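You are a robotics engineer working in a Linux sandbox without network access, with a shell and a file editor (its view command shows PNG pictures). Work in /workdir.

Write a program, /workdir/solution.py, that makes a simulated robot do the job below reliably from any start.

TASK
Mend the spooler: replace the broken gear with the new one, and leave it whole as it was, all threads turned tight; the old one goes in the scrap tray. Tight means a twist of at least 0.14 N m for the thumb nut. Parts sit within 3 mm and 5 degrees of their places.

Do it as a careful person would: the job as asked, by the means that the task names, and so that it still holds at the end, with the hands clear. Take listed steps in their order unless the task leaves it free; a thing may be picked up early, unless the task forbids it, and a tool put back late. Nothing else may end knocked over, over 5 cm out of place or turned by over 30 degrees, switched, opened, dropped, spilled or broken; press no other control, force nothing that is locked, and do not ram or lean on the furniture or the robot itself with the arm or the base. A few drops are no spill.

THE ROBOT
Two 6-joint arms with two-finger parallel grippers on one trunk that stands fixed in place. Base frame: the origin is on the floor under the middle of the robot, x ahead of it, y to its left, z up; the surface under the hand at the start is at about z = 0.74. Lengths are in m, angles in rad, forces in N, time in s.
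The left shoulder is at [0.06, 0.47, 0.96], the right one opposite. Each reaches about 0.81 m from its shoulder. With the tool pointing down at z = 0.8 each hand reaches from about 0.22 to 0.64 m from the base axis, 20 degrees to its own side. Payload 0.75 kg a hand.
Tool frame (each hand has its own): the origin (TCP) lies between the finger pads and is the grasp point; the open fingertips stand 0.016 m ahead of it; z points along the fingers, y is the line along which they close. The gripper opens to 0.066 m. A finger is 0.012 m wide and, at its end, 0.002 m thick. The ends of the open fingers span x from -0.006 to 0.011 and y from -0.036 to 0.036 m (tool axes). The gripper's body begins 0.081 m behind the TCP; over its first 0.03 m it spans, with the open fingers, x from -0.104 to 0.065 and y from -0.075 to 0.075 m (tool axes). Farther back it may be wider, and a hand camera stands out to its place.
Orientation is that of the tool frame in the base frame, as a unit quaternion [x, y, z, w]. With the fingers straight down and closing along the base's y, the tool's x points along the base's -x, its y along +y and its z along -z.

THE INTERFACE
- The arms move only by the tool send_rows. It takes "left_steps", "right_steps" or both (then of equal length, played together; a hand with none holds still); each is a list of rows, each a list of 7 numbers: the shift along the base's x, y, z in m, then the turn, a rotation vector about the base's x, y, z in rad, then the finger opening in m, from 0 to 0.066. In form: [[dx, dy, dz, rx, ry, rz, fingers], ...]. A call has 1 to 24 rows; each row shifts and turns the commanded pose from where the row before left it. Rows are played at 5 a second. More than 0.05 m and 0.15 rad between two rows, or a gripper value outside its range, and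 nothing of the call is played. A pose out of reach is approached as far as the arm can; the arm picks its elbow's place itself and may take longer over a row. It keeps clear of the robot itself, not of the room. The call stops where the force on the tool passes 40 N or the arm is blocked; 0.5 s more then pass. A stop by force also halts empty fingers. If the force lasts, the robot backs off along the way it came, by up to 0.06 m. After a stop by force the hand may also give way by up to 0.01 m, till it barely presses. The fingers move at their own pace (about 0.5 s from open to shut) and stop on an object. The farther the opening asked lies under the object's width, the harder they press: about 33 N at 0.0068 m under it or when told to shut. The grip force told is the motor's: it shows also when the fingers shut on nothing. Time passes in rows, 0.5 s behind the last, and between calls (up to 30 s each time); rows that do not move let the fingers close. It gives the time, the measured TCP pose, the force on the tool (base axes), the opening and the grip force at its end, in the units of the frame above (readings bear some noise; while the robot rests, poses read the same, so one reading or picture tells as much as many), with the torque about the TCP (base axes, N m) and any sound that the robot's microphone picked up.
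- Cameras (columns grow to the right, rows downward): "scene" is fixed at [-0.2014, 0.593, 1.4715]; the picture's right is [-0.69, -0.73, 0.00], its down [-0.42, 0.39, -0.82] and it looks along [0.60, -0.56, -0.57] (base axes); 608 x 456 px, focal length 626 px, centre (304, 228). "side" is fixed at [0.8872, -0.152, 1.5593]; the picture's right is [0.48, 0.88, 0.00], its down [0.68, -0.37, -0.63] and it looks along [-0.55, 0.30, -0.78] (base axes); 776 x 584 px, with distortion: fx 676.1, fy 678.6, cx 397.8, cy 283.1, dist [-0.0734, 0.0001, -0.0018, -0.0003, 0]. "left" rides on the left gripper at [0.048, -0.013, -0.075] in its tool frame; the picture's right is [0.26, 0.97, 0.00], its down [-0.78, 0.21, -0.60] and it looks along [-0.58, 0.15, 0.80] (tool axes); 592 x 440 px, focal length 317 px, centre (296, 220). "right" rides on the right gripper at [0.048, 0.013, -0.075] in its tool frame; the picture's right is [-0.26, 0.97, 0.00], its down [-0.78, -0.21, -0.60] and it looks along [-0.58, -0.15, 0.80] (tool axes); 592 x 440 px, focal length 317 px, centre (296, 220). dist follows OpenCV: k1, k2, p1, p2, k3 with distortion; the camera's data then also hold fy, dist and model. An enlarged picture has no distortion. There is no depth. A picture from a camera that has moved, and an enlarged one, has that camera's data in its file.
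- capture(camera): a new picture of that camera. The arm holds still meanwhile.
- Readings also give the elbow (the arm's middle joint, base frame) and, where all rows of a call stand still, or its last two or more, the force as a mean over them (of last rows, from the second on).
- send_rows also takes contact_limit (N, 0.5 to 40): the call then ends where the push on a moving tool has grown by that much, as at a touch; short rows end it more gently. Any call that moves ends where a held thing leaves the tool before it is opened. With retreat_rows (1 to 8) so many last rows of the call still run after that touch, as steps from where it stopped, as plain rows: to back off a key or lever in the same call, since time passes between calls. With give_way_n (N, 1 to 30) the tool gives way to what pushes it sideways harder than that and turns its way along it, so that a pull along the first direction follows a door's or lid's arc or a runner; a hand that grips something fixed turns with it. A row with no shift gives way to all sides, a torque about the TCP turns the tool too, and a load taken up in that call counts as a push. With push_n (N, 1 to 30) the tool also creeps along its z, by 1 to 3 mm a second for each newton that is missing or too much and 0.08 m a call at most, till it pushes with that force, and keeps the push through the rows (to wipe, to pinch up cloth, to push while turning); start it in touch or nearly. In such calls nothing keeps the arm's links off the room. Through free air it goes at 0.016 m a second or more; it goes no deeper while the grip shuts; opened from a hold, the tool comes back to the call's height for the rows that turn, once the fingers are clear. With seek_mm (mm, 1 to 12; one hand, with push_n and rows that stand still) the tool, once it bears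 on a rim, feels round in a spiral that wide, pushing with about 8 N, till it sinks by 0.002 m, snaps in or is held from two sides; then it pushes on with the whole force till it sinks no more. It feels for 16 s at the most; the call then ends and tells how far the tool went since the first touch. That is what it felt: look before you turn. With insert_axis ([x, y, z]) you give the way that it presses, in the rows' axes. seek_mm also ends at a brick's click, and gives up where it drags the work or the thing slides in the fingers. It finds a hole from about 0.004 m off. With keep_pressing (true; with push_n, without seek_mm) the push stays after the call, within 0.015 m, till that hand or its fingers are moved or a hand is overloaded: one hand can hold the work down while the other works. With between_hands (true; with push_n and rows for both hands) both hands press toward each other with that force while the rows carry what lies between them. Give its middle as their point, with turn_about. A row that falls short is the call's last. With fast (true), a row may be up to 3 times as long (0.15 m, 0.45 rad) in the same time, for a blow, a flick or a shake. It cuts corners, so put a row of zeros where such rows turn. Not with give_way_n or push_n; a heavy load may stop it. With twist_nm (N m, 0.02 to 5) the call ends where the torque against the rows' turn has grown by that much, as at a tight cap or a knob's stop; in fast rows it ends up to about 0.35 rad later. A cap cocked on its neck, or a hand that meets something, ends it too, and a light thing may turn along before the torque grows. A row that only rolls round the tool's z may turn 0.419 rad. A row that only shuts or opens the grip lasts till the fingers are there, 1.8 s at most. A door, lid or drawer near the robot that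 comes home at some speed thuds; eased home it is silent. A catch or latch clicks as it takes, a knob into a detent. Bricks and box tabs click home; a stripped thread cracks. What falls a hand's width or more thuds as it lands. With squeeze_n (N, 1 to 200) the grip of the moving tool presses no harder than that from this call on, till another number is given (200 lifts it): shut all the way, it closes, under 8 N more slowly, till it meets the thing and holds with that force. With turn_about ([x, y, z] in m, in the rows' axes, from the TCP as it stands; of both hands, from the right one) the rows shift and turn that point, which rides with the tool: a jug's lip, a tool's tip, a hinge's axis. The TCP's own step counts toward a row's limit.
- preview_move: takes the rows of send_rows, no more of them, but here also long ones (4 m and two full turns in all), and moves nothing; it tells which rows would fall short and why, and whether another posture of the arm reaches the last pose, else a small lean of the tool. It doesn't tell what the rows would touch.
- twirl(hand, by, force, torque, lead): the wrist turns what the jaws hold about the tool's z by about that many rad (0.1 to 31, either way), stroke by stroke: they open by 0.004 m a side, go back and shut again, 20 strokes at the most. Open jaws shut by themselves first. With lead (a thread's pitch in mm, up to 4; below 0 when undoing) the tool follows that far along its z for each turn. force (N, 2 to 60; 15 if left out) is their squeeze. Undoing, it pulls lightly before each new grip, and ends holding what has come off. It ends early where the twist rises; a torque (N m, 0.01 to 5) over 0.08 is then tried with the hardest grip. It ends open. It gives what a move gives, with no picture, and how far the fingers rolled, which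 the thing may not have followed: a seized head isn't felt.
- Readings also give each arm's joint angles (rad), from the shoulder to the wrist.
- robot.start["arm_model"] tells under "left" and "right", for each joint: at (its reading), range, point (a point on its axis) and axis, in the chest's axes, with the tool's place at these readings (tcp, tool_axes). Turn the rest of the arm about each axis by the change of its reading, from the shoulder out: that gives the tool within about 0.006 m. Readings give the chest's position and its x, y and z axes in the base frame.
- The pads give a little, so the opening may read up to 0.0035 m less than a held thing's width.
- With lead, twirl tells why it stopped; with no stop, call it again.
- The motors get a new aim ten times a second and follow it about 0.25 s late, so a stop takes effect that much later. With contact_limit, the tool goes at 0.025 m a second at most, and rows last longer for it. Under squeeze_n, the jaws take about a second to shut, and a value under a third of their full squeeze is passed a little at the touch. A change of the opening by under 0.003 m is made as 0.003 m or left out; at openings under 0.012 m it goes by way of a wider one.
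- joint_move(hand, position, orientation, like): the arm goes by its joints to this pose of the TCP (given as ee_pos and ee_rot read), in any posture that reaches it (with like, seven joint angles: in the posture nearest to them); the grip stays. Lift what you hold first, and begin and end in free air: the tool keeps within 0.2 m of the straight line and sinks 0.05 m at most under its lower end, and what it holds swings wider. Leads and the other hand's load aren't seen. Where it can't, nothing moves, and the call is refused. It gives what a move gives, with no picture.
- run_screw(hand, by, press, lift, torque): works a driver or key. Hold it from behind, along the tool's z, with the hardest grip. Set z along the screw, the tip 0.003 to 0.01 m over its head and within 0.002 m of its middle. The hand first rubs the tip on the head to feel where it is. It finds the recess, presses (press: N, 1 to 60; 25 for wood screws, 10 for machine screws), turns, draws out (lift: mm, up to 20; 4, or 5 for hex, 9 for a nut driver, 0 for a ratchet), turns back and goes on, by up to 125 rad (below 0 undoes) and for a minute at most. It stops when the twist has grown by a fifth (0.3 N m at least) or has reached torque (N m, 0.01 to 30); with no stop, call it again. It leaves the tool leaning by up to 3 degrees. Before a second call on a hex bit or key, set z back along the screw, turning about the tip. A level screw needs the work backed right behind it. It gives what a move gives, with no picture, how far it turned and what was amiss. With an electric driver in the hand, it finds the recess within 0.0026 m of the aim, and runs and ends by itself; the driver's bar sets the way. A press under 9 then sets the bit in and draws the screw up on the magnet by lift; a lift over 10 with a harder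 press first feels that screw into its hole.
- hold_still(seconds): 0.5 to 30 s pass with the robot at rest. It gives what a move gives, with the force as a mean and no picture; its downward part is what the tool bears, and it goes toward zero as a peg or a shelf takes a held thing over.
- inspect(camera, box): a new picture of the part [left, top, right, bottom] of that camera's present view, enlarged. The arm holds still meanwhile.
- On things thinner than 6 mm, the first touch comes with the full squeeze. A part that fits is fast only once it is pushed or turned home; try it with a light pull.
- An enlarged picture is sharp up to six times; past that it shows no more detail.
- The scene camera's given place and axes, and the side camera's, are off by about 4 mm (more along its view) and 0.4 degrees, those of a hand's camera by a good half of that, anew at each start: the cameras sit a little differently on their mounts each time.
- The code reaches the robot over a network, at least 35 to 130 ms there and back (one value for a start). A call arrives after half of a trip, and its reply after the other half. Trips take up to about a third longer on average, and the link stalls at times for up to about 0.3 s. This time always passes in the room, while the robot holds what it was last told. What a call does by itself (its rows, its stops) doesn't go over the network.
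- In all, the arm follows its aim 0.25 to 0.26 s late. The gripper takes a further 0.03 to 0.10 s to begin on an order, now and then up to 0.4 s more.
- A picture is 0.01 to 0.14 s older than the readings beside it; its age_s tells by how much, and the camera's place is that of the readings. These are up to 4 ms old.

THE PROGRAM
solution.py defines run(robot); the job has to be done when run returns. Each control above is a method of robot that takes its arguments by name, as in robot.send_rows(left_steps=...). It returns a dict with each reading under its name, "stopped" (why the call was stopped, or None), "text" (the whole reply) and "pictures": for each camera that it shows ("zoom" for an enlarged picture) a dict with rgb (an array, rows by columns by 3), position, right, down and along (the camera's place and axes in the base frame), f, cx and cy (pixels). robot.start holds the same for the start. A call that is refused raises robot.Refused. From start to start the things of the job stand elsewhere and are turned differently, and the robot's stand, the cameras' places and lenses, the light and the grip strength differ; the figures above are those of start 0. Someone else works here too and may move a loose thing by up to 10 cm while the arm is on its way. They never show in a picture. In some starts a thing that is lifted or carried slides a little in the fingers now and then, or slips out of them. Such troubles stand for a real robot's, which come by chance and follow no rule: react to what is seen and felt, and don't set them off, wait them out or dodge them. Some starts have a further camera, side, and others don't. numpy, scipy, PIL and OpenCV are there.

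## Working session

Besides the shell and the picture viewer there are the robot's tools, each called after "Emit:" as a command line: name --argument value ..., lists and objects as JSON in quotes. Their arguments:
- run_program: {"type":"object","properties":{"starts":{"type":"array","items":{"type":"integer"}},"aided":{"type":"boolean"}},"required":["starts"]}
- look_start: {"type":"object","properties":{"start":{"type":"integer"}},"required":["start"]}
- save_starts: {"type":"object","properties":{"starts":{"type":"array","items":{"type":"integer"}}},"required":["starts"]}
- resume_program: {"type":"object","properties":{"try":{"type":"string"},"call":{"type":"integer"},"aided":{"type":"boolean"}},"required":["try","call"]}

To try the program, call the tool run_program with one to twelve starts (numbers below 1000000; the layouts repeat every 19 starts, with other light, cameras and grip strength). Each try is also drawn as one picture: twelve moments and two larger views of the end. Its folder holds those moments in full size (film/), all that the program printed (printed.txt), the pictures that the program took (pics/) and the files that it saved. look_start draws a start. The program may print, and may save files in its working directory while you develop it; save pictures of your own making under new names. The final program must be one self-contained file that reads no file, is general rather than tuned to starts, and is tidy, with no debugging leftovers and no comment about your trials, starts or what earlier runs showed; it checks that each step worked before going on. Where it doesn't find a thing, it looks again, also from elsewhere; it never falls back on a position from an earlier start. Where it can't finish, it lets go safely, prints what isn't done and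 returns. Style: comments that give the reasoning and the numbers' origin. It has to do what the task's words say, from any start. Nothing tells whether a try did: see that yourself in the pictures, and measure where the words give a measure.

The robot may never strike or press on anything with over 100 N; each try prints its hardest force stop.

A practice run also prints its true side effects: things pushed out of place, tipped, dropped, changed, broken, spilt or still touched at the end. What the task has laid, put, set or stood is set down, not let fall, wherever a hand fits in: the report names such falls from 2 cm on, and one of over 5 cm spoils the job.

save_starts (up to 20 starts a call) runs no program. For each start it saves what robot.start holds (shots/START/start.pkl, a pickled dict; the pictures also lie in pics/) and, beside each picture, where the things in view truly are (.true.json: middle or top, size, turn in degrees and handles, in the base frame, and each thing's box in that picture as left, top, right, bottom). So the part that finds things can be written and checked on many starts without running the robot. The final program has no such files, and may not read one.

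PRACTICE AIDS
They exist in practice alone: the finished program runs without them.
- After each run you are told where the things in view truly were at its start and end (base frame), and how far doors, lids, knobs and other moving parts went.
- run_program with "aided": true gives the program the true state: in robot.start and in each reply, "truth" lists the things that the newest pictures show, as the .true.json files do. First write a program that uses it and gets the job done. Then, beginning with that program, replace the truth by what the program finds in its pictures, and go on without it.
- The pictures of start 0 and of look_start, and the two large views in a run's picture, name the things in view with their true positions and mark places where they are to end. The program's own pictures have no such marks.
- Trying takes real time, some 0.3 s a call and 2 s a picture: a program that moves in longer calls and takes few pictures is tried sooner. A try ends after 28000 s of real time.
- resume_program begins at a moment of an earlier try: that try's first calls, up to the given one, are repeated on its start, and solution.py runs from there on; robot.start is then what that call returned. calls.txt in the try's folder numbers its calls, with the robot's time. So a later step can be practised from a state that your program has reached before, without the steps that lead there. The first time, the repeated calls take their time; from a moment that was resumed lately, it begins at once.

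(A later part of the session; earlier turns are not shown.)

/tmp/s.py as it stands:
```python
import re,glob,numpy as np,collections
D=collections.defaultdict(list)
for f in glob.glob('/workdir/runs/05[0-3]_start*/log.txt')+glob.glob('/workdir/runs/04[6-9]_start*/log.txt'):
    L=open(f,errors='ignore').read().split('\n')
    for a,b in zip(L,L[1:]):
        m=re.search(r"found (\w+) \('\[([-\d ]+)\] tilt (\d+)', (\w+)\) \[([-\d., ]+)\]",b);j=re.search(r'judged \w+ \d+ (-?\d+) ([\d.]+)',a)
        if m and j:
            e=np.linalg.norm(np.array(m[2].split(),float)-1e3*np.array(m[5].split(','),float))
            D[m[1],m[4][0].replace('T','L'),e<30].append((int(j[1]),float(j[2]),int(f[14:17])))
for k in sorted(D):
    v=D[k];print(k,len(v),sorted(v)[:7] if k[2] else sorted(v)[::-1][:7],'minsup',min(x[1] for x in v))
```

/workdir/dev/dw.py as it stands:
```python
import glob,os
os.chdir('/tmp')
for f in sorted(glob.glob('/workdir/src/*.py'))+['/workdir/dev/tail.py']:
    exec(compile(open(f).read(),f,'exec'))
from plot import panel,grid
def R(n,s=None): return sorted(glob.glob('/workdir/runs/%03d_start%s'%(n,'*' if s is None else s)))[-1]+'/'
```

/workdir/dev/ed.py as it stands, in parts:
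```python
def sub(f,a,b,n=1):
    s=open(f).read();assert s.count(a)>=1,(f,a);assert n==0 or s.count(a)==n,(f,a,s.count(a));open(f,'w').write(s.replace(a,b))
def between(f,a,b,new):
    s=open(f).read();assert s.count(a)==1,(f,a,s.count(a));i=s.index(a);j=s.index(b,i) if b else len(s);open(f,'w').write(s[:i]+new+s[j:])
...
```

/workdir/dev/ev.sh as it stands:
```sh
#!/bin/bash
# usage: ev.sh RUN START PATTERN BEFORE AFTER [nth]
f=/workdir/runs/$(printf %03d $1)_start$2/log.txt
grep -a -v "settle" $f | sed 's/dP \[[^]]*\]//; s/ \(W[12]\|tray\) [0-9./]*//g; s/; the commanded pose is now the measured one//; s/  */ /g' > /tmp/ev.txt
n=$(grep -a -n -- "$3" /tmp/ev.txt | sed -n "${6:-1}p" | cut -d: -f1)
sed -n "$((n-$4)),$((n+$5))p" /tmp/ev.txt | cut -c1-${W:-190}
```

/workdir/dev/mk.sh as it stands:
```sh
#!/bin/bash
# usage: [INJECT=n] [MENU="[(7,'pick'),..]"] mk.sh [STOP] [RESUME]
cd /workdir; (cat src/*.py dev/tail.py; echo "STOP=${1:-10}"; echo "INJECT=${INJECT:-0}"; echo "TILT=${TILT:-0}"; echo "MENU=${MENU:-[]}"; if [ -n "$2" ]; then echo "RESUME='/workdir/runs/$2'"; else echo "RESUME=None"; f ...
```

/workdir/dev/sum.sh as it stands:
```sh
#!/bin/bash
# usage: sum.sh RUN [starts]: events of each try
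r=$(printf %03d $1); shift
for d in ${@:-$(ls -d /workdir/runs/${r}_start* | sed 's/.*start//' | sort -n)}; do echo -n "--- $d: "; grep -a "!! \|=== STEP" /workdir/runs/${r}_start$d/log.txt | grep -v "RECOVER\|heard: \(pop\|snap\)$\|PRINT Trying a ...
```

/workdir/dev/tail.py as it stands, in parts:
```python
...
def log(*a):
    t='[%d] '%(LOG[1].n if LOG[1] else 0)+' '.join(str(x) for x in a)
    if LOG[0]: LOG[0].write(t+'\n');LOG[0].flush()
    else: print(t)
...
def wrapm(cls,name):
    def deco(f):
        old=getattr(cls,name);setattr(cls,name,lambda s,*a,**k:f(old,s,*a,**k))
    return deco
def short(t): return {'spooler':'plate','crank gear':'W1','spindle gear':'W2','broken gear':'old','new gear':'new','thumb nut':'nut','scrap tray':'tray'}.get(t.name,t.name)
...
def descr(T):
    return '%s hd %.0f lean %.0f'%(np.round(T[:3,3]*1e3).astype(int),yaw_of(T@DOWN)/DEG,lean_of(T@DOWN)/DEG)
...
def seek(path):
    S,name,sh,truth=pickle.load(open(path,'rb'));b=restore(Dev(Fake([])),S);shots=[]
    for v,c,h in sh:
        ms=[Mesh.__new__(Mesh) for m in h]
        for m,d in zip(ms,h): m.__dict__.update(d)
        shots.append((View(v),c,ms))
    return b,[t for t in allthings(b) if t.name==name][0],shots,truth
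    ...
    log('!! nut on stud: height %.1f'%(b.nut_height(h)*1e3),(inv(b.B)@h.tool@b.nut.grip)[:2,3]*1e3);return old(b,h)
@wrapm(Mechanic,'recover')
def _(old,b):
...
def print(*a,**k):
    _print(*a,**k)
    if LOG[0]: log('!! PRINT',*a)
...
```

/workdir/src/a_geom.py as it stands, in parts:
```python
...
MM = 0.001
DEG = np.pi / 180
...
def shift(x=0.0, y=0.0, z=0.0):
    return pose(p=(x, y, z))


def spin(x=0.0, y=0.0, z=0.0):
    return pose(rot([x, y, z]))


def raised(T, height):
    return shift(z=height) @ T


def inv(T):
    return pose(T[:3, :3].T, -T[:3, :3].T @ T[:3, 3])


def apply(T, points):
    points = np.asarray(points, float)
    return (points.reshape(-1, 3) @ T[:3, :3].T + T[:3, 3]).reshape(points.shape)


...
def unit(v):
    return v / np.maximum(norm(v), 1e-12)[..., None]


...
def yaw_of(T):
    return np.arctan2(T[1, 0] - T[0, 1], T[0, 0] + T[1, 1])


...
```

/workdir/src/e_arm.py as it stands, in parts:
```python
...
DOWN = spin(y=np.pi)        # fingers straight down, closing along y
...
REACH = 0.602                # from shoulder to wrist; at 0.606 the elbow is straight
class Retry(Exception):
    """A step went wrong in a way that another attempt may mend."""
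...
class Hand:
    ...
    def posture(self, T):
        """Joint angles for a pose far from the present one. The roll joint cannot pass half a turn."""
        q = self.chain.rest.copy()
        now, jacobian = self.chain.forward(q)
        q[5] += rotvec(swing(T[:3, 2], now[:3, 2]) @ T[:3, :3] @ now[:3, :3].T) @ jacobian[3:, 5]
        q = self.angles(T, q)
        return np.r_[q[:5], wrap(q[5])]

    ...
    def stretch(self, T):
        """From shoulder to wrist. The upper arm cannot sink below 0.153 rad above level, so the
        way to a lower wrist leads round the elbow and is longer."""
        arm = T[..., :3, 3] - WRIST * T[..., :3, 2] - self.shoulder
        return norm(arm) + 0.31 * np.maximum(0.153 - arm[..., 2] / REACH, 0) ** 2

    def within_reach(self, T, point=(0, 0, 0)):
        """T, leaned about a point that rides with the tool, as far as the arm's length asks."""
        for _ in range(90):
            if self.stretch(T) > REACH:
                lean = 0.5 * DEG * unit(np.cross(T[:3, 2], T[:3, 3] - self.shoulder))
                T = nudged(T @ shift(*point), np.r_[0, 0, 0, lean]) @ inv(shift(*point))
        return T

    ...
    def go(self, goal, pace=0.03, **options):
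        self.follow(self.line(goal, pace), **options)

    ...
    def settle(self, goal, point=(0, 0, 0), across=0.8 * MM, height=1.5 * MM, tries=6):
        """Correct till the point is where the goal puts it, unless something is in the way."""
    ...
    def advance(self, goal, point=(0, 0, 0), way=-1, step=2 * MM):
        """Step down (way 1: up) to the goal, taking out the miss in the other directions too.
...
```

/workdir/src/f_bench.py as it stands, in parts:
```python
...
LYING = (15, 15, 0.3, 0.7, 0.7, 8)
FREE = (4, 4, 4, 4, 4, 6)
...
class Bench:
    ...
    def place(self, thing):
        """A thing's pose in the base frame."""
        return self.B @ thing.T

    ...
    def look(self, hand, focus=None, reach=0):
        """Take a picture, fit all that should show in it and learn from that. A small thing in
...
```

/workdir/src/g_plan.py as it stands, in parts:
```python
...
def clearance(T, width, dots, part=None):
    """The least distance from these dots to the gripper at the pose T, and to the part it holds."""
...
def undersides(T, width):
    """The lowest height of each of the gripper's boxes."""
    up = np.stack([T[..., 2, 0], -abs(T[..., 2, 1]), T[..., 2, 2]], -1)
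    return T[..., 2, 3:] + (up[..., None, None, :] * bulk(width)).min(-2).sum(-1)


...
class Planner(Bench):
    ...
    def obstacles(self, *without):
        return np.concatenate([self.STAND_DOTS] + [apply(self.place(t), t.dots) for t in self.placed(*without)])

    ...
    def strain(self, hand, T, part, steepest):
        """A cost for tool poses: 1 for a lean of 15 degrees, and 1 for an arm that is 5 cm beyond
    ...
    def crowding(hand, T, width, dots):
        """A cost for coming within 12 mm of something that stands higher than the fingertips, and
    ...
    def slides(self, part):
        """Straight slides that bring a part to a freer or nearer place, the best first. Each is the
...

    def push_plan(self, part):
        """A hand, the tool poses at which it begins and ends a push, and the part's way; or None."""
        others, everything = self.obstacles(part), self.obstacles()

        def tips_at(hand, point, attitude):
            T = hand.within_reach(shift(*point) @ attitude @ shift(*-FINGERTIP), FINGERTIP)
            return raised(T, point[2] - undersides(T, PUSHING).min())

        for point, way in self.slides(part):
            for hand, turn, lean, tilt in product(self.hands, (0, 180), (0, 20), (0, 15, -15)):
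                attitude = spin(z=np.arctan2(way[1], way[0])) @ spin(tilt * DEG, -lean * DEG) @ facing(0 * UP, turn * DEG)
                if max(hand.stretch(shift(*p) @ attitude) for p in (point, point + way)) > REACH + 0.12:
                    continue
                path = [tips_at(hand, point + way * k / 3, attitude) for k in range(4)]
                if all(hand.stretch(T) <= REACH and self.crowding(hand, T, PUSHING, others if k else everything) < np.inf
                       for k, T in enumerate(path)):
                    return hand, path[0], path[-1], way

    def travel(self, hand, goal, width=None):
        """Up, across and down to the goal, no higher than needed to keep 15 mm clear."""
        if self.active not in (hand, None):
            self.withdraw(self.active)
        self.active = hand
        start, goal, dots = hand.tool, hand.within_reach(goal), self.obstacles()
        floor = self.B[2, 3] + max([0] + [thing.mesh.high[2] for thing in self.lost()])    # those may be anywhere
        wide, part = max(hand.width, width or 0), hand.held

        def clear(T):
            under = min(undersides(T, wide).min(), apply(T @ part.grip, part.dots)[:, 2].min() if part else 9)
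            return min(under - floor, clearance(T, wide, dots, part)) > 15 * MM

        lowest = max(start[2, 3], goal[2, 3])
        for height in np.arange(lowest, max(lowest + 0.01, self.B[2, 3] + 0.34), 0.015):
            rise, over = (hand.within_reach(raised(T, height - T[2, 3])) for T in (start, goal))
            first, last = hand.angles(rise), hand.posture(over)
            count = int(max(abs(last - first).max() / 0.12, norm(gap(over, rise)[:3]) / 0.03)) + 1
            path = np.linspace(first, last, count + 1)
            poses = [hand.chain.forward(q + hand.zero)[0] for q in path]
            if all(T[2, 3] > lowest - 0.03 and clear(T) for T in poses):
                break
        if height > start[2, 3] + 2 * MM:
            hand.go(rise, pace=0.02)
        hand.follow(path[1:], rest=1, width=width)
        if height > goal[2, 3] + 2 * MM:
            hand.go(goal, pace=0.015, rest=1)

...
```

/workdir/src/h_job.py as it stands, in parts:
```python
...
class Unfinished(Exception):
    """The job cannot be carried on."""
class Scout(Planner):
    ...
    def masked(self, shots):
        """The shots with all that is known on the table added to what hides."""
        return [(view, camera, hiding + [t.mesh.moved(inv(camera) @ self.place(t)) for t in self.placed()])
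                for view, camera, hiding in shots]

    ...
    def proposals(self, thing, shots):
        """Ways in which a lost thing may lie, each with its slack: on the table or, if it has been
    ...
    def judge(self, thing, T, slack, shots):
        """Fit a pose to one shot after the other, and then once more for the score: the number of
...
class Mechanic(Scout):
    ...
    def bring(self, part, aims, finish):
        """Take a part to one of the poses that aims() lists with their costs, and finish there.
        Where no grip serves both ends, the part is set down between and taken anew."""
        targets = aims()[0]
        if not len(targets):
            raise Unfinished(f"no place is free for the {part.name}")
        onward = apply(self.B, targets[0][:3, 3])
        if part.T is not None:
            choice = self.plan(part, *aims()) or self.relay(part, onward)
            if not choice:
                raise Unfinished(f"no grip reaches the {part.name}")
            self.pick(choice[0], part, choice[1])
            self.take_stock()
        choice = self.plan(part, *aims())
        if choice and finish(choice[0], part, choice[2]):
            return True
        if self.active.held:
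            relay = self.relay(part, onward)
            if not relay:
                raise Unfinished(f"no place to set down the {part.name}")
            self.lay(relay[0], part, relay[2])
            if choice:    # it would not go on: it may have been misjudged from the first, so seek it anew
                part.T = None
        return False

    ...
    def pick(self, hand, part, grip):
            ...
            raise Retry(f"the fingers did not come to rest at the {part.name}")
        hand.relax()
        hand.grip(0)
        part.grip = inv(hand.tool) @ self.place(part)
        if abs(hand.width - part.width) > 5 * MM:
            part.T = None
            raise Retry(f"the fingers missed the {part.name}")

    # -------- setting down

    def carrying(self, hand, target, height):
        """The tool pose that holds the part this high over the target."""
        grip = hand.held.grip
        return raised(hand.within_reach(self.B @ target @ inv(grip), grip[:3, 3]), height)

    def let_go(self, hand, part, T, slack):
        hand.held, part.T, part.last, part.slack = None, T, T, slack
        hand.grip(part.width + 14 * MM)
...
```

```bash
cd /workdir && cat > /tmp/e1.py <<'EOF'
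from ed import *
between(G,'''    def push_plan(self, part):''','''    def travel(self, hand, goal, width=None):''','''    def push_plan(self, part):
        """A hand, the tool poses at which it begins and ends a push, and the part's way; or None."""
        others, everything = self.obstacles(part), self.obstacles()

        def tips_at(hand, point, attitude):
            T = hand.within_reach(shift(*point) @ attitude @ shift(*-FINGERTIP), FINGERTIP)
            return raised(T, point[2] - undersides(T, PUSHING).min())

        def free(hand, T, dots):
            return hand.stretch(T) <= REACH and self.crowding(hand, T, PUSHING, dots) < np.inf

        for point, way in self.slides(part):
            for hand, turn, lean, tilt in product(self.hands, (0, 180), (0, 20), (0, 15, -15)):
                attitude = spin(z=np.arctan2(way[1], way[0])) @ spin(tilt * DEG, -lean * DEG) @ spin(z=turn * DEG) @ DOWN
                if max(hand.stretch(shift(*p) @ attitude) for p in (point, point + way)) < REACH + 0.12:
                    path = [tips_at(hand, point + way * k / 3, attitude) for k in range(4)]
                    if free(hand, path[0], everything) and all(free(hand, T, others) for T in path[1:]):
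                        return hand, path[0], path[-1], way

''')
sub(H,'''            if not choice:
                raise Unfinished(f"no grip reaches the {part.name}")
            self.pick(''','''            if not choice:
                self.push(part)
                return False
            self.pick(''')
sub(H,'''    # -------- setting down
''','''    def push(self, part):
        """Slide a fallen part that no grip reaches out into the open, with the fingertips."""
        choice = part.slack in (LYING, FREE) and self.push_plan(part)
        if not choice:
            raise Unfinished(f"no grip reaches the {part.name}")
        hand, start, end, way = choice
        self.travel(hand, start @ shift(z=-0.06), PUSHING)
        self.look(hand)
        hand.settle(raised(start, 18 * MM), FINGERTIP, across=1.5 * MM, height=3 * MM)
        self.look(hand)
        if hand.advance(start, FINGERTIP, step=3 * MM) > 3 * MM:
            raise Retry(f"the fingers met something beside the {part.name}")
        part.T, part.last = None, inv(self.B) @ shift(*way) @ self.place(part)
        hand.go(end, pace=4 * MM, contact_limit=20)
        hand.go(hand.within_reach(shift(*-unit(way) * 5 * MM) @ raised(hand.tool, 30 * MM)), pace=6 * MM)

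    # -------- setting down
''')
sub(T,'''@wrapm(Mechanic,'recover')''','''@wrapm(Planner,'push_plan')
def _(old,b,part):
    t0=time.process_time();c=old(b,part);log('!! push',short(part),c and (c[0].side,descr(c[1]),descr(c[2]),c[3]*1e3),'%.0fs'%(time.process_time()-t0));return c
@wrapm(Mechanic,'recover')''')
EOF
dev/py /tmp/e1.py; cat dev/ed.py; awk 'length>120{print FILENAME": "FNR": "length}' src/*.py; dev/sum.sh 60 67; dev/mk.sh 10 060_start67/mark6.pkl
```

```text
def sub(f,a,b,n=1):
    s=open(f).read();assert s.count(a)>=1,(f,a);assert n==0 or s.count(a)==n,(f,a,s.count(a));open(f,'w').write(s.replace(a,b))
def between(f,a,b,new):
    s=open(f).read();assert s.count(a)==1,(f,a,s.count(a));i=s.index(a);j=s.index(b,i) if b else len(s);open(f,'w').write(s[:i]+new+s[j:])
G0,M,C,D,A,F,G,H=['/workdir/src/%s.py'%n for n in 'a_geom b_mesh c_vision d_parts e_arm f_bench g_plan h_job'.split()];T='/workdir/dev/tail.py'
src/g_plan.py: 217: 121
--- 67: [51] S0;[122] S1;[163] S2;[251] the fingers did not come to rest at the thumb nut;[354] S3;[378] (right hand): the held thing left the tool;[396] found cover ('[552 -28 742] tilt 0', True) [0.544, -0.03, 0.743] y-96.0 t0 7s;[396] S4;[439] S5;[496] S6;[496] FAILED Unfinished('no grip reaches the cover');[498] calls 498 sim 587 real 412 cpu 47;
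```

```bash
cd /workdir && cat > /tmp/e1.py <<'EOF'
from ed import *
sub(G,'''                attitude = spin(z=np.arctan2(way[1], way[0])) @ spin(tilt * DEG, -lean * DEG) @ spin(z=turn * DEG) @ DOWN
''','''                attitude = spin(z=heading) @ spin(tilt * DEG, -lean * DEG) @ spin(z=turn * DEG) @ DOWN
''')
sub(G,'''        for point, way in self.slides(part):
''','''        for point, way in self.slides(part):
            heading = np.arctan2(way[1], way[0])
''')
EOF
dev/py /tmp/e1.py; dev/mk.sh 10 060_start67/mark6.pkl
```

```text
(no output)
```

Emit:
resume_program --try "060_start67" --call 496 --aided true

```text
start 67: the program ran to its end; ended at 730 s after 69 calls; force stops 0; side effects: none; picture: runs/061_start67/film.png
truly, at the start (base frame, m): crank gear middle [0.47, 0.022, 0.773], turned -90.0 degrees; spindle gear middle [0.47, -0.074, 0.773], turned -90.0 degrees; new gear middle [0.359, -0.131, 0.746], turned -136.0 degrees; gear cover middle [0.47, -0.018, 0.773], turned -90.0 degrees; thumb nut middle [0.47, -0.036, 0.782], turned -90.0 degrees; spooler crank middle [0.47, 0.045, 0.805], turned -90.0 degrees; winding cone middle [0.47, -0.074, 0.826], turned -90.0 degrees; broken gear middle [0.47, -0.036, 0.762], turned -82.0 degrees; scrap tray top [0.467, 0.183, 0.744], turned -118.0 degrees; scrap tray middle [0.467, 0.183, 0.755], turned -118.0 degrees; leaflet middle [0.668, -0.026, 0.873], turned -90.0 degrees
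truly, at the end (base frame, m): crank gear middle [0.47, 0.022, 0.773], turned -92.0 degrees; spindle gear middle [0.47, -0.074, 0.773], turned -91.0 degrees; new gear middle [0.47, -0.036, 0.762], turned -131.0 degrees; gear cover middle [0.542, -0.084, 0.743], turned -92.0 degrees; thumb nut middle [0.494, -0.223, 0.746], turned 177.0 degrees; spooler crank middle [0.32, -0.257, 0.762], turned -88.0 degrees; winding cone middle [0.429, -0.288, 0.788], turned -90.0 degrees; broken gear middle [0.467, 0.182, 0.75], turned -35.0 degrees; scrap tray top [0.467, 0.183, 0.744], turned -118.0 degrees; scrap tray middle [0.467, 0.183, 0.755], turned -118.0 degrees
FAILED Unfinished('no grip reaches the cover')
calls 565 sim 730 real 88 cpu 29
```

```bash
cd /workdir && W=260 dev/ev.sh 61 67 "=== STEP 6" 0 60
```

```text
[496] === STEP 6 putting on the cover t 0
[496] plan cover NONE 0.0s
[496] plan cover NONE 0.0s
[496] !! push cover ('left', '[550 78 758] hd -90 lean 10', '[548 30 760] hd -90 lean 19', array([ -0., -50., 0.])) 2s
[498] travel r [ 260 -470 1018] hd 0 lean 0 calls 2 miss [ -1.3 -0.9 -11.8 -0.1 1.8 0.2]
[500] travel l [541 84 817] hd -90 lean 10 calls 4 miss [-0.6 -1.5 6.2 -0.3 -0.5 -0. ]
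[501] look l plate OK 0.3s plate 0.34/126 cover 0.54/80
[505] look l plate NOT SEEN 0.3s plate 0.29/79 cover 0.44/50
[510] advance left -0.5 xy [-0.6 -0.4] z/F 17.6/-1 17.9/-0 11.9/-2 7.3/-1 3.1/2 -0.5/2
[511] !! TRUTH moved gear cover [0.544, -0.03, 0.743] -> [0.542, -0.073, 0.743] yaw -91.0 tilt 0
[514] travel l [ 260 470 1018] hd 0 lean 0 calls 2 miss [ 3.9 3. -1.3 -0.2 2.1 0.1]
[516] travel r [ 488 -128 978] hd 39 lean 10 calls 4 miss [-0.4 -1.6 0.9 0.2 -0.4 -0.1]
[517] look r plate OK 0.4s plate 0.38/128 new 0.60/221
[519] travel r [ 572 -216 949] hd 99 lean 25 calls 2 miss [-0.6 0.6 0.9 0.1 -0. 0. ]
[520] look r plate OK 0.1s plate 0.44/292 new 0.39/66
[522] travel r [421 -27 949] hd -21 lean 25 calls 2 miss [ 3.7 0.1 -8.8 -0.6 -0.2 -0.6]
[523] look r plate OK 0.1s plate 0.43/168 new 0.62/161 nut 0.77/57 cone 0.65/109
[525] travel r [ 503 -109 921] hd 39 lean 10 calls 2 miss [-0.4 0.6 -0.8 -0. -0.2 0.2]
[526] look r plate OK 0.1s plate 0.41/140 new 0.61/235
[528] travel r [ 566 -175 899] hd 99 lean 25 calls 2 miss [-1.1 0.9 -1.4 0.2 0.4 0.1]
[529] look r plate OK 0.1s plate 0.44/311 new 0.51/76
[529] judged cover 7 243 0.48 [549 -71 741] tilt 0 L | -27 0.22 [550 -82 789] tilt 2 F | -29 0.19 [479 -18 775] tilt 8 F TRUE [0.542, -0.074, 0.743] y-91.0 t0
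[529] judged cover 7 177 0.48 [550 -71 741] tilt 0 L | -25 0.19 [477 -16 771] tilt 0 F | -38 0.20 [549 -83 789] tilt 4 F TRUE [0.542, -0.074, 0.743] y-91.0 t0
[529] !! found cover ('[550 -71 741] tilt 0', True) [0.542, -0.074, 0.743] y-91.0 t0 7s
[529] plan cover NONE 0.0s
[529] plan cover NONE 0.1s
[529] !! push cover ('left', '[564 42 758] hd 80 lean 21', '[559 13 758] hd 80 lean 26', array([ -5.2, -29.5, 0. ])) 2s
[531] travel r [ 260 -470 1018] hd 0 lean 0 calls 2 miss [ -0.8 -0.5 -10.9 0.1 1.6 -0. ]
[533] travel l [548 56 814] hd 80 lean 21 calls 4 miss [ 1.2 -3.6 2.8 -0.3 -0.5 -0.2]
[534] look l plate OK 0.1s plate 0.43/165 cover 0.49/100
[538] look l plate OK 0.1s plate 0.54/158 cover 0.52/118
[545] advance left 0.1 xy [ 1. -1.1] z/F 17.6/2 14.1/1 10.8/2 10.1/-1 8.1/-2 3.5/1 3.9/0 0.1/0
[546] !! TRUTH moved gear cover [0.542, -0.074, 0.743] -> [0.542, -0.084, 0.743] yaw -92.0 tilt 0
[549] travel l [ 260 470 1018] hd 0 lean 0 calls 2 miss [3.8 2.6 2.4 0.4 2.6 0.3]
[551] travel r [ 481 -150 978] hd 37 lean 10 calls 4 miss [-1.3 0.7 4. 0.2 -0.3 0.2]
[552] look r plate OK 0.2s plate 0.41/200 new 0.60/213
[554] travel r [ 560 -221 960] hd 97 lean 20 calls 2 miss [-0.7 0.8 -1.1 0.1 0.1 0. ]
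[555] look r plate OK 0.1s plate 0.40/235 new 0.40/79
[556] travel r [433 -54 960] hd -23 lean 20 calls 1 miss [ 1.7 1.2 -4.4 -0.7 -0.1 -0.3]
[557] look r plate OK 0.3s plate 0.40/98 new 0.64/85 nut 0.73/58 cone 0.63/106
[559] travel r [ 503 -120 921] hd 38 lean 10 calls 2 miss [ 0.3 -0.9 0.4 -0. 0.2 -0.2]
[560] look r plate OK 0.1s plate 0.42/146 new 0.62/264
[562] travel r [ 563 -172 908] hd 98 lean 20 calls 2 miss [-0.5 0.5 0.7 0.1 -0. -0.1]
[563] look r plate OK 0.1s plate 0.45/314 new 0.51/83
[563] judged cover 8 205 0.45 [550 -82 741] tilt 0 L | -17 0.21 [477 -16 771] tilt 0 F | -37 0.17 [477 -17 782] tilt 7 F TRUE [0.542, -0.084, 0.743] y-92.0 t0
[563] judged cover 7 196 0.50 [550 -82 741] tilt 0 L | 4 0.26 [ 545 -101 781] tilt 0 F | -27 0.19 [477 -16 771] tilt 0 F TRUE [0.542, -0.084, 0.743] y-92.0 t0
[563] !! found cover ('[550 -82 741] tilt 0', True) [0.542, -0.084, 0.743] y-92.0 t0 8s
[563] plan cover NONE 0.1s
[563] plan cover NONE 0.1s
[563] !! push cover None 7s
[563] Traceback (most recent call last):
 File "solution.py", line 2331, in run
 b.persist(steps[k][1],True)
 ~~~~~~~~~^^^^^^^^^^^^^^^^^^
 File "solution.py", line 1738, in persist
 if attempt():
 ~~~~~~~^^
 File "solution.py", line 1966, in mount
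 return self.bring(part, lambda: targets, self.seat)
 ~~~~~~~~~~^^^^^^^^^^^^^^^^^^^^^^^^^^^^^^^^^^
 File "solution.py", line 1755, in bring
```

View /workdir/runs/061_start67/film.png

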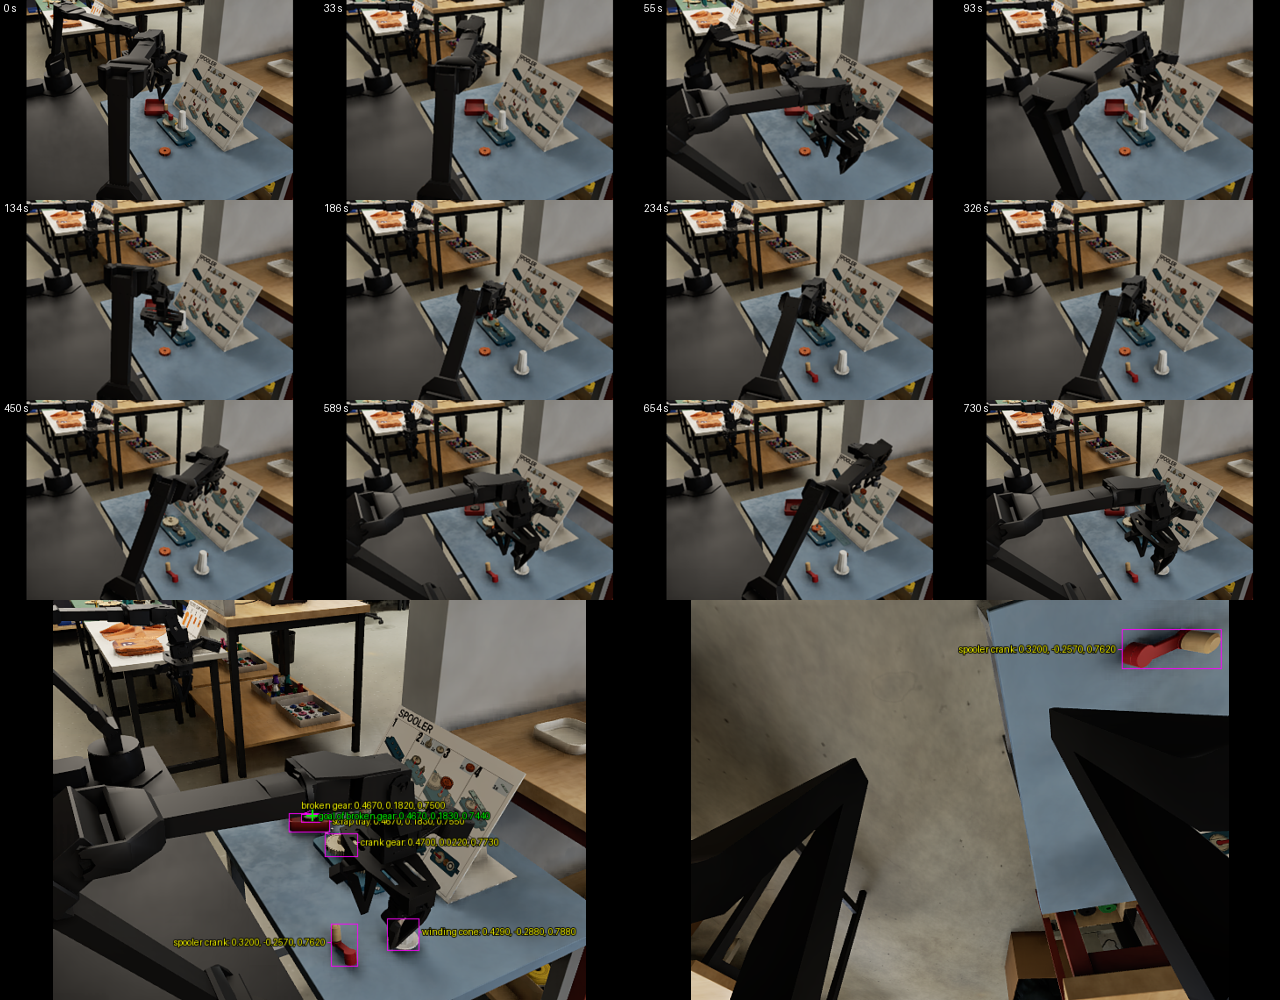

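```bash
cd /workdir && cat src/d_parts.py | sed -n 1,117p; ls runs/061_start67 | grep seek
```

```text
# ---------------------------------------------------------------- the spooler and the other things
# All sizes are in mm and were measured in close pictures. The bench frame has its origin on the
# table under the nut, z up and y toward the crank. A part's origin is the middle of its bore,
# in its underside.

CRANK_Y, SPINDLE_Y, PIN_YS = 58.0, -38.0, (-68.0, 104.0)
PITCH = 2 * np.pi / 22    # from tooth to tooth of the gear that is changed


def lettering():
    """The bold strokes of "HAND SPOOLER" on the plate: sharp edges that show in most views."""
    top, foot, arc = 3.2, -3.2, np.linspace(-90, 90, 7) * DEG

    def bowl(y, x0, x1, width):
        r = (x1 - x0) / 2
        return [(x0, y), *np.c_[x0 + r + r * np.sin(arc), y - width + 0.9 * r * (1 - np.cos(arc))], (x1, y)]

    lines = [[(foot, y), (top, y)] for y in (2.65, -1.4, -10.45, -14.7, -17.1, -32.2, -52.6, -58.25, -64.3)]
    lines += [[(x, y), (x, y - 4.3)] for x, y in ((0.15, 2.8), (-2.7, -52.5), (-2.7, -58.3), (0, -58.2), (2.7, -58.3))]
    lines += [[(foot, -3.35), (top, -5.6)], [(foot, -8.3), (top, -6.1)], [(2.9, -10.9), (-2.9, -14.3)],
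              [(-0.4, -66.6), (foot, -68.6)],
              bowl(-17.1, -2.7, 2.7, 4.45), bowl(-32.2, -0.5, 2.7, 3.95), bowl(-64.3, -0.3, 2.7, 4.2)]
    lines += [ring(2.7, 0, y, np.linspace(0, 2 * np.pi, 17))[:, :2] for y in (-40.65, -47.7)]
    return joined([stroke(np.add(line, (-38.1, 0.9)), 14.1, 1.2) for line in lines])


def plate():
    """What is screwed to the table: the plate, its tabs, the end posts, the washer and the axle."""
    meshes = [block(47.65, -87.75, 119.4, 0, 13.15, "teal", 13.6), lettering(),
              block(12, -110, -87.75, 0, 4.7, "teal"), block(12, 119.4, 142, 0, 4.7, "teal"),
              lathe([(9, 14), (9, 15.4), (0, 15.4)], "brass"),
              lathe([(5, 15.4), (5, 29), (3.8, 30.2), (3, 30.2), (3, 43.45), (1.65, 44.8), (0, 44.8)], "steel")]
    for y in PIN_YS:
        meshes += [lathe([(6, 14), (6, 29.5), (0, 29.5)], "teal", y),
                   lathe([(3, 29.5), (3, 37.8), (2, 38.8), (0, 38.8)], "steel", y)]
    return joined(meshes)


def wheel(teeth, hub):
    """The crank's or the spindle's gear with its shaft."""
    rim = teeth - 5.65
    return (gear(teeth, [(0, 0)], [(rim, 12), (rim, 10.5), (0, 10.5)], "cream")
            + lathe([(hub, 10.5), (hub, 20.5), (hub - 1.5, 22), (6, 22), (6, 33), (5, 34), (0, 34)], "cream"))


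def idler(paint, tip=2.05):
    face = [(16.35, 0), (16.35, 1.5), (9.2, 1.5), (9.2, 0), (5.3, 0)]
    return gear(22, face[::-1], [(r, 12 - z) for r, z in face] + [(5.3, 0)], paint, tip)


def cover():
    """A clear strip, built of five fields with a hole in each."""
    holes = [(PIN_YS[0], 3.4), (SPINDLE_Y, 8.4), (0, 3.4), (CRANK_Y, 10.4), (PIN_YS[1], 3.4)]
    cuts, fields = [-78, -55, -17, 29, 85, 114], []
    angles = (np.arange(24) * 15 - 45) * DEG
    for (y, r), a, b in zip(holes, cuts, cuts[1:]):
        corners = [(17, a, 0), (17, b, 0), (-17, b, 0), (-17, a, 0), (17, a, 0)]
        rim = np.concatenate([np.linspace(p, q, 6, endpoint=False) for p, q in zip(corners, corners[1:])])
        bore = ring(r, 0, y, angles)
        fields.append(loft([bore + 6 * UP, bore, rim, rim + 6 * UP, bore + 6 * UP, bore], "glass"))
    return joined(fields)


def nut():
    return lathe([(3.25, 0), (7, 0), (7, 3.7), (10.85, 3.7), (10.85, 12.55), (10.35, 13.05),
                  (3.25, 13.05), (3.25, 0)], "brass")


def crank():
    return joined([lathe([(0, 0), (10.8, 0), (10.8, 21.6), (0, 21.6)], "red"),
                   block(6.6, 0, 48, 16, 21.58, "red"),
                   lathe([(0, 16), (9, 16), (9, 21.6), (0, 21.6)], "red", 48),
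                   lathe([(0, 25), (9, 25), (9, 51), (6, 54), (0, 54)], "wood", 48)])


def cone():
    return lathe([(0, 0), (11.2, 0), (11.2, 14), (28, 14), (29.25, 15), (29.25, 16), (28, 17), (19.6, 17),
                  (13.75, 93.3), (12.25, 96), (0, 96)], "white")


def tray():
    """Its long side lies along y. The walls run into the floor in a curve."""
    walls = [(50, 0), (50, 31), (48, 31), (48, 27), (47, 12), (44.8, 7.5), (41, 4.8), (35, 4)]
    return capped([rounded(x, -x - 10, x + 10, max(x - 40, 1), z) for x, z in walls], "red")


def leaflet(length=297):
    """An A3 board that leans back, toward x, from its foot along y. It is built of tiles, since a
    face that reaches behind the camera is not drawn."""
    top = length * np.array([np.sin(27 * DEG), 0, np.cos(27 * DEG)])
    return joined([capped([rounded(1.5, y, y + 70, 0, 0) + top * k / 5 for k in range(6)], "paper")
                   for y in range(-210, 210, 70)])


def stand():
    """The robot's own stand in the base frame: the space that preview_move keeps the hands out of."""
    return joined([block(60, y, y + 100, 740, 826, "black") for y in range(-600, 600, 100)]).moved(shift(x=0.113))


def fingers(width):
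    """The two fingers in the tool frame, as the hand's camera sees them."""
    tip = [(-1.9, 0, 16.3), (8, 0, 16.6), (8, 1.73, 16.6), (-1.9, 1.73, 16.3)]
    root = [(-19.9, 5, -34), (20.4, 5, -34), (18.1, 24.2, -34), (-19.9, 24.2, -34)]
    return paired([root, tip], width)


def knuckles(width):
    """A rough hull of what lies behind the fingers; it only marks what cannot be seen."""
    levels = ((-22, 21, 7, -60), (-20, 27, 6.5, -50), (-18, 26, 6, -43), (-16, 20, 5, -33))
    return paired([[(a, y, z), (b, y, z), (b, y + 22, z), (a, y + 22, z)] for a, b, y, z in levels], width)


def paired(rings, width):
    rings = np.array(rings, float) + (0, width / 2 / MM, 0)
    return capped(list(rings), "black") + capped(list(rings[:, ::-1] * (1, -1, 1)), "black")
seek0523_cover.pkl
seek0529_cover.pkl
seek0557_cover.pkl
seek0563_cover.pkl
```

```bash
cd /workdir && sed -n '/^class Chart/,$p' src/c_vision.py
```

```text
class Chart:
    """Several pictures of the table, laid on a grid over it. Each shot is a view, the camera's
    pose and the meshes, in the camera's axes, that hide something in it. Where the table's top is
    given, only what shows against it counts: the floor beside it has the colour of some parts."""

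    CELL = 4 * MM
    GRID = np.stack(np.meshgrid(np.arange(0.1, 0.8, CELL), np.arange(-0.56, 0.56, CELL), indexing="ij"), -1)
    TABLE = chroma(PAINT_RGB[PAINT_INDEX["table"]])

    def __init__(self, shots, level, top=None):
        self.level, self.shots, self.layers = level, [], {}
        for view, camera, hiding in shots:
            rgb = cv2.GaussianBlur(view.rgb, (3, 3), 0).astype(np.float32)
            shown = ~silhouette(view, hiding, 4)
            if top is not None:
                rays = view.rays(np.dstack(np.meshgrid(*map(np.arange, view.size)))) @ camera[:3, :3].T
                spots = camera[:2, 3] + rays[..., :2] * (camera[2, 3] - level) / np.maximum(-rays[..., 2:], 1e-3)
                shown &= sample(top, np.clip((spots - self.GRID[0, 0]) / self.CELL, -1, 999)[..., ::-1]) > 0
            # White balance: most of what is bluish right before the robot is the table.
            near = (self.GRID[..., 0] < 0.6) & (abs(self.GRID[..., 1]) < 0.4)
            seen = sample(np.dstack([rgb, shown]), self.pixels(view, camera, 0))[near]
            inside = view.holds(self.pixels(view, camera, 0))[near]
            table = seen[inside & (seen[:, 3] > 0.9) & (seen[:, 2] > np.maximum(1.04 * seen[:, 0], 45)), :3]
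            if len(table) > 100:
                rgb *= PAINT_RGB[PAINT_INDEX["table"]] / np.median(table, 0)
                shown &= rgb.max(2) > 35    # the robot is black
                self.shots.append((view, camera, hiding, np.dstack([chroma(rgb), shown]).astype(np.float32)))

    @classmethod
    def cells(cls, points):
        """The index of the cells under these points."""
        cells = np.rint((points[:, :2] - cls.GRID[0, 0]) / cls.CELL).astype(int)
        return tuple(np.clip(cells, 0, np.subtract(cls.GRID.shape[:2], 1)).T)

    def pixels(self, view, camera, height):
        points = np.dstack([self.GRID, np.full(self.GRID.shape[:2], self.level + height)])
        return view.project(apply(inv(camera), points))

    def likeness(self, colour, height, spread):
        """For each cell: 1 where it has this chroma, 0 where it is spread off or does not show."""
        if height not in self.layers:
            self.layers[height] = []
            for view, camera, _, image in self.shots:
                pixels = self.pixels(view, camera, height)
                layer = sample(image, pixels)
                # Steep views count most: less is hidden in them, and they are sharper.
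                steep = (1 + (norm(self.GRID - camera[:2, 3]) / (camera[2, 3] - self.level)) ** 2) ** -2
                self.layers[height].append((layer[..., :3], (layer[..., 3] > 0.9) * view.holds(pixels) * steep))
        total, weight = np.zeros((2, *self.GRID.shape[:2]), np.float32)
        for layer, shown in self.layers[height]:
            total += shown * np.maximum(1 - norm(layer - colour) / spread, -0.5)
            weight += shown
        return total / np.maximum(weight, 0.02)

    def table(self):
        """The cells of bare table, and those within the hull of its larger patches. Strips under
        3 cm wide are left out of it: the table's own side shows as one."""
        bare = self.likeness(self.TABLE, 0, 0.2) > 0.3
        wide = cv2.morphologyEx(np.uint8(bare), cv2.MORPH_OPEN, np.ones((7, 7)))
        patches = cv2.findContours(wide, cv2.RETR_EXTERNAL, cv2.CHAIN_APPROX_SIMPLE)[0]
        hull = cv2.convexHull(np.concatenate([p for p in patches if cv2.contourArea(p) > 0.1 * wide.sum()]))
        return bare, cv2.fillConvexPoly(np.zeros(bare.shape, np.uint8), hull, 1)

    def scan(self, pattern, turns, allowed=True):
        """For each turn of a top view: its score and pose at the likeliest allowed place, the best
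        first. The points round it should be bare table or, if it is raised, at least unlike it."""
        points, colours, around = pattern
        maps, terms, edge = {}, [], int(norm(around).max() / self.CELL) + 2
        for point, colour in zip(points, colours):
            key = (*np.rint(colour / 12), round(point[2] / 0.006) * 0.006)
            if key not in maps:
                spread = max(norm(chroma(colour) - self.TABLE), 0.08)
                maps[key] = np.pad(self.likeness(chroma(colour), key[3], spread), edge) / len(points)
            terms.append(key)
        if around[0, 2] > 0:
            misfit = np.maximum(maps[max(terms, key=terms.count)] * len(points), 0)
        else:
            misfit = np.maximum(0.6 - np.pad(self.likeness(self.TABLE, 0, 0.2), edge), 0)
        maps["around"] = -0.5 * misfit / len(around)
        terms += ["around"] * len(around)
        found, (rows, columns) = [], self.GRID.shape[:2]
        for turn in turns:
            score = np.full((rows, columns), np.where(allowed, 0, -9), np.float32)
            steps = np.rint(apply(spin(z=turn), np.r_[points, around])[:, :2] / self.CELL).astype(int) + edge
            for key, (i, j) in zip(terms, steps):
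                score += maps[key][i:i + rows, j:j + columns]
            found.append((score.max(), shift(*self.GRID.reshape(-1, 2)[score.argmax()], self.level) @ spin(z=turn)))
        return sorted(found, key=lambda f: -f[0])

    def sharpness(self, mesh, T, reach):
        """How well the mesh's outline at about this pose lies on edges: 0 by chance, 0.3 if it is there."""
        scores, weights = [0], [10]
        for view, camera, hiding, _ in self.shots:
            S = inv(camera) @ T
            if view.holds(view.project(apply(S, (mesh.low + mesh.high) / 2))):
                outline = Outline(view, mesh, S, hiding, camera[2, :3])
                scores.append(outline.best_shift(S, reach, 1.5)[1] - 0.2)
                weights.append(len(outline.points))
        return np.average(scores, weights=weights)

    def find(self, mesh, turns, reach, height=0.0, allowed=True):
        """Colours propose poses at this height, and edges choose among the best of them.
        Gives a score and the pose."""
        pattern = top_view(mesh)
        pattern = pattern[0] + height * UP, pattern[1], pattern[2] + height * UP
        proposals = [(score, raised(T, height)) for score, T in self.scan(pattern, turns, allowed)[:12]]
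        return max(((score + self.sharpness(mesh, T, reach), T) for score, T in proposals), key=lambda f: f[0])
```

```bash
cd /workdir && cat > /tmp/t1.py <<'EOF'
from dw import *
b,t,shots,truth=seek('/workdir/runs/061_start67/seek0563_cover.pkl')
t0=time.process_time()
js=[b.judge(t,T,s,b.masked(shots)) for T,s in b.proposals(t,shots)]
j=max(js,key=lambda j:j[0]);t.T,t.slack=j[2],j[3]
print(b.B[:3,3],b.place(t)[:3,3],yaw_of(b.place(t))/DEG, 'leaflet',b.place(b.leaflet)[:3,3],yaw_of(b.place(b.leaflet))/DEG)
dots=b.obstacles(t)
for h in b.hands:
    P=b.place(t)@t.grips;S=b.strain(h,P,t,b.STEEPEST)
    for T,g,s in zip(P,t.grips,S):
        if s<np.inf:
            sel=dots[:,2]>apply(T,FINGERTIP)[2]-.0005
            per={o.name:clearance(T,t.opening,(lambda d:d[d[:,2]>apply(T,FINGERTIP)[2]-.0005])(apply(b.place(o),o.dots)))*1e3 for o in (b.plate,b.leaflet)}
            print(h.side,np.round(apply(g,FINGERTIP)[1]*1e3),descr(T),'%.1f'%s,{k:round(float(v),1) for k,v in per.items()},np.round(h.posture(T)[3:],2),b.crowding(h,T,t.opening,dots))
EOF
dev/py /tmp/t1.py 2>&1 | head -70
```

```text
[ 0.5 -0.   0.7] [ 0.5 -0.1  0.8] -0.4596839426941007 leaflet [ 0.6 -0.   0.7] 0.027250862542312744
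right 14.0 [ 545 -103  796] hd 90 lean 6 6.7 {'spooler': 59.4, 'leaflet': 17.3} [ 0.1  1.4 -0.9] 0.0
right 14.0 [ 545 -105  797] hd 90 lean 12 2.5 {'spooler': 61.5, 'leaflet': 16.3} [ 0.2  1.3 -1. ] 0.0
right 15.0 [ 544 -106  797] hd 90 lean 18 2.7 {'spooler': 63.7, 'leaflet': 14.6} [ 0.3  1.2 -1.1] 0.0
right 15.0 [ 544 -108  797] hd 90 lean 24 3.4 {'spooler': 66.0, 'leaflet': 12.5} [ 0.4  1.1 -1.2] 0.0
right 15.0 [ 544 -109  797] hd 90 lean 30 4.5 {'spooler': 68.4, 'leaflet': 9.1} [ 0.6  1.  -1.3] 0.33786434
right 15.0 [ 544 -115  794] hd -90 lean 30 4.7 {'spooler': 70.8, 'leaflet': 8.8} [0.6 1.  1.8] 0.40628755
right 15.0 [ 544 -113  795] hd -90 lean 24 3.6 {'spooler': 68.8, 'leaflet': 11.5} [0.4 1.1 1.9] 0.0109691955
right 15.0 [ 544 -112  795] hd -90 lean 18 2.8 {'spooler': 66.7, 'leaflet': 14.0} [0.3 1.1 2. ] 0.0
right 14.0 [ 544 -111  795] hd -90 lean 12 2.6 {'spooler': 64.5, 'leaflet': 16.3} [0.2 1.2 2.1] 0.0
right 14.0 [ 544 -109  795] hd -90 lean 6 5.0 {'spooler': 59.9, 'leaflet': 17.3} [0.1 1.4 2.2] 0.0
right -36.0 [ 544 -150  795] hd 90 lean 6 5.0 {'spooler': 94.1, 'leaflet': 17.3} [-0.1  1.5 -0.9] 0.0
right -36.0 [ 544 -152  795] hd 90 lean 0 1.7 {'spooler': 99.1, 'leaflet': 18.5} [ 0.   1.4 -0.9] 0.0
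right -36.0 [ 544 -153  796] hd 90 lean 6 1.3 {'spooler': 103.6, 'leaflet': 17.7} [ 0.1  1.3 -1. ] 0.0
right -36.0 [ 544 -155  797] hd 90 lean 12 1.4 {'spooler': 108.1, 'leaflet': 16.9} [ 0.2  1.2 -1.1] 0.0
right -35.0 [ 544 -156  797] hd 90 lean 18 1.9 {'spooler': 110.3, 'leaflet': 14.9} [ 0.3  1.1 -1.2] 0.0
right -35.0 [ 544 -158  797] hd 90 lean 24 2.8 {'spooler': 112.5, 'leaflet': 12.9} [ 0.5  1.  -1.3] 0.0
right -35.0 [ 544 -159  797] hd 90 lean 30 4.1 {'spooler': 114.8, 'leaflet': 10.0} [ 0.6  1.  -1.4] 0.1582587
right -35.0 [ 544 -165  794] hd -90 lean 30 4.3 {'spooler': 116.7, 'leaflet': 9.4} [0.6 1.  1.7] 0.2746993
right -35.0 [ 544 -163  795] hd -90 lean 24 3.0 {'spooler': 115.7, 'leaflet': 11.6} [0.5 1.  1.8] 0.007187991
right -35.0 [ 544 -162  795] hd -90 lean 18 2.0 {'spooler': 112.8, 'leaflet': 14.3} [0.3 1.1 1.9] 0.0
right -36.0 [ 544 -161  795] hd -90 lean 12 1.5 {'spooler': 108.2, 'leaflet': 16.7} [0.2 1.1 2. ] 0.0
right -36.0 [ 544 -159  795] hd -90 lean 6 1.4 {'spooler': 103.6, 'leaflet': 17.7} [0.1 1.2 2.1] 0.0
right -36.0 [ 544 -158  795] hd -90 lean 0 1.7 {'spooler': 99.1, 'leaflet': 18.5} [0.  1.4 2.2] 0.0
right -36.0 [ 544 -156  796] hd -90 lean 6 3.7 {'spooler': 95.2, 'leaflet': 17.3} [-0.1  1.5  2.2] 0.0
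right -36.0 [ 544 -155  797] hd -90 lean 12 12.5 {'spooler': 86.5, 'leaflet': 16.1} [-0.2  1.7  2.2] 0.0
right -11.0 [ 544 -127  795] hd 90 lean 0 5.6 {'spooler': 76.3, 'leaflet': 18.4} [ 0.   1.5 -0.9] 0.0
right -11.0 [ 544 -128  796] hd 90 lean 6 1.9 {'spooler': 80.9, 'leaflet': 17.6} [ 0.1  1.3 -1. ] 0.0
right -11.0 [ 544 -130  797] hd 90 lean 12 1.8 {'spooler': 84.3, 'leaflet': 16.7} [ 0.2  1.2 -1. ] 0.0
right -10.0 [ 544 -131  797] hd 90 lean 18 2.2 {'spooler': 86.5, 'leaflet': 15.0} [ 0.3  1.1 -1.1] 0.0
right -10.0 [ 544 -133  797] hd 90 lean 24 3.0 {'spooler': 88.8, 'leaflet': 12.2} [ 0.5  1.  -1.2] 0.0
right -10.0 [ 544 -134  797] hd 90 lean 30 4.3 {'spooler': 91.1, 'leaflet': 10.4} [ 0.6  1.  -1.4] 0.105906144
right -10.0 [ 544 -140  794] hd -90 lean 30 4.4 {'spooler': 93.3, 'leaflet': 8.2} [0.6 1.  1.7] 0.5804759
right -10.0 [ 544 -138  795] hd -90 lean 24 3.2 {'spooler': 91.9, 'leaflet': 12.1} [0.5 1.  1.9] 0.0
right -10.0 [ 544 -137  795] hd -90 lean 18 2.4 {'spooler': 89.8, 'leaflet': 13.7} [0.3 1.1 2. ] 0.0
right -11.0 [ 544 -136  795] hd -90 lean 12 1.9 {'spooler': 85.5, 'leaflet': 16.4} [0.2 1.2 2.1] 0.0
right -11.0 [ 544 -134  795] hd -90 lean 6 2.0 {'spooler': 80.9, 'leaflet': 17.6} [0.1 1.3 2.2] 0.0
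right -11.0 [ 544 -133  795] hd -90 lean 0 4.1 {'spooler': 76.3, 'leaflet': 18.4} [0.  1.4 2.2] 0.0
right 39.0 [545 -80 797] hd 90 lean 12 8.4 {'spooler': 41.3, 'leaflet': 16.2} [ 0.2  1.4 -0.9] 0.0
right 40.0 [545 -81 797] hd 90 lean 18 3.6 {'spooler': 43.4, 'leaflet': 14.2} [ 0.3  1.2 -1. ] 0.0
right 40.0 [545 -83 797] hd 90 lean 24 3.9 {'spooler': 45.6, 'leaflet': 12.2} [ 0.4  1.1 -1.1] 0.0
right 40.0 [545 -84 797] hd 90 lean 30 4.9 {'spooler': 47.9, 'leaflet': 9.6} [ 0.6  1.  -1.2] 0.23675333
right 40.0 [545 -90 794] hd -90 lean 30 5.1 {'spooler': 49.6, 'leaflet': 8.9} [0.6 1.  1.9] 0.38431367
right 40.0 [545 -88 795] hd -90 lean 24 4.1 {'spooler': 47.7, 'leaflet': 11.4} [0.4 1.1 2. ] 0.016439946
right 40.0 [545 -87 795] hd -90 lean 18 3.5 {'spooler': 45.7, 'leaflet': 13.5} [0.3 1.2 2.1] 0.0
right 39.0 [545 -86 795] hd -90 lean 12 6.5 {'spooler': 43.8, 'leaflet': 15.9} [0.2 1.3 2.2] 0.0
right 65.0 [545 -56 797] hd 90 lean 18 10.8 {'spooler': 30.7, 'leaflet': 14.2} [ 0.3  1.3 -0.9] 0.0
right 65.0 [545 -58 797] hd 90 lean 24 5.5 {'spooler': 32.4, 'leaflet': 12.8} [ 0.4  1.2 -1.1] 0.0
right 65.0 [545 -59 797] hd 90 lean 30 5.5 {'spooler': 33.9, 'leaflet': 9.5} [ 0.5  1.1 -1.2] 0.2503448
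right 65.0 [545 -65 794] hd -90 lean 30 5.6 {'spooler': 33.9, 'leaflet': 8.3} [0.5 1.1 1.9] 0.53808594
right 65.0 [545 -63 795] hd -90 lean 24 5.0 {'spooler': 32.6, 'leaflet': 11.2} [0.4 1.1 2.1] 0.023503628
right 65.0 [545 -62 795] hd -90 lean 18 8.7 {'spooler': 31.2, 'leaflet': 14.2} [0.3 1.3 2.2] 0.0
```

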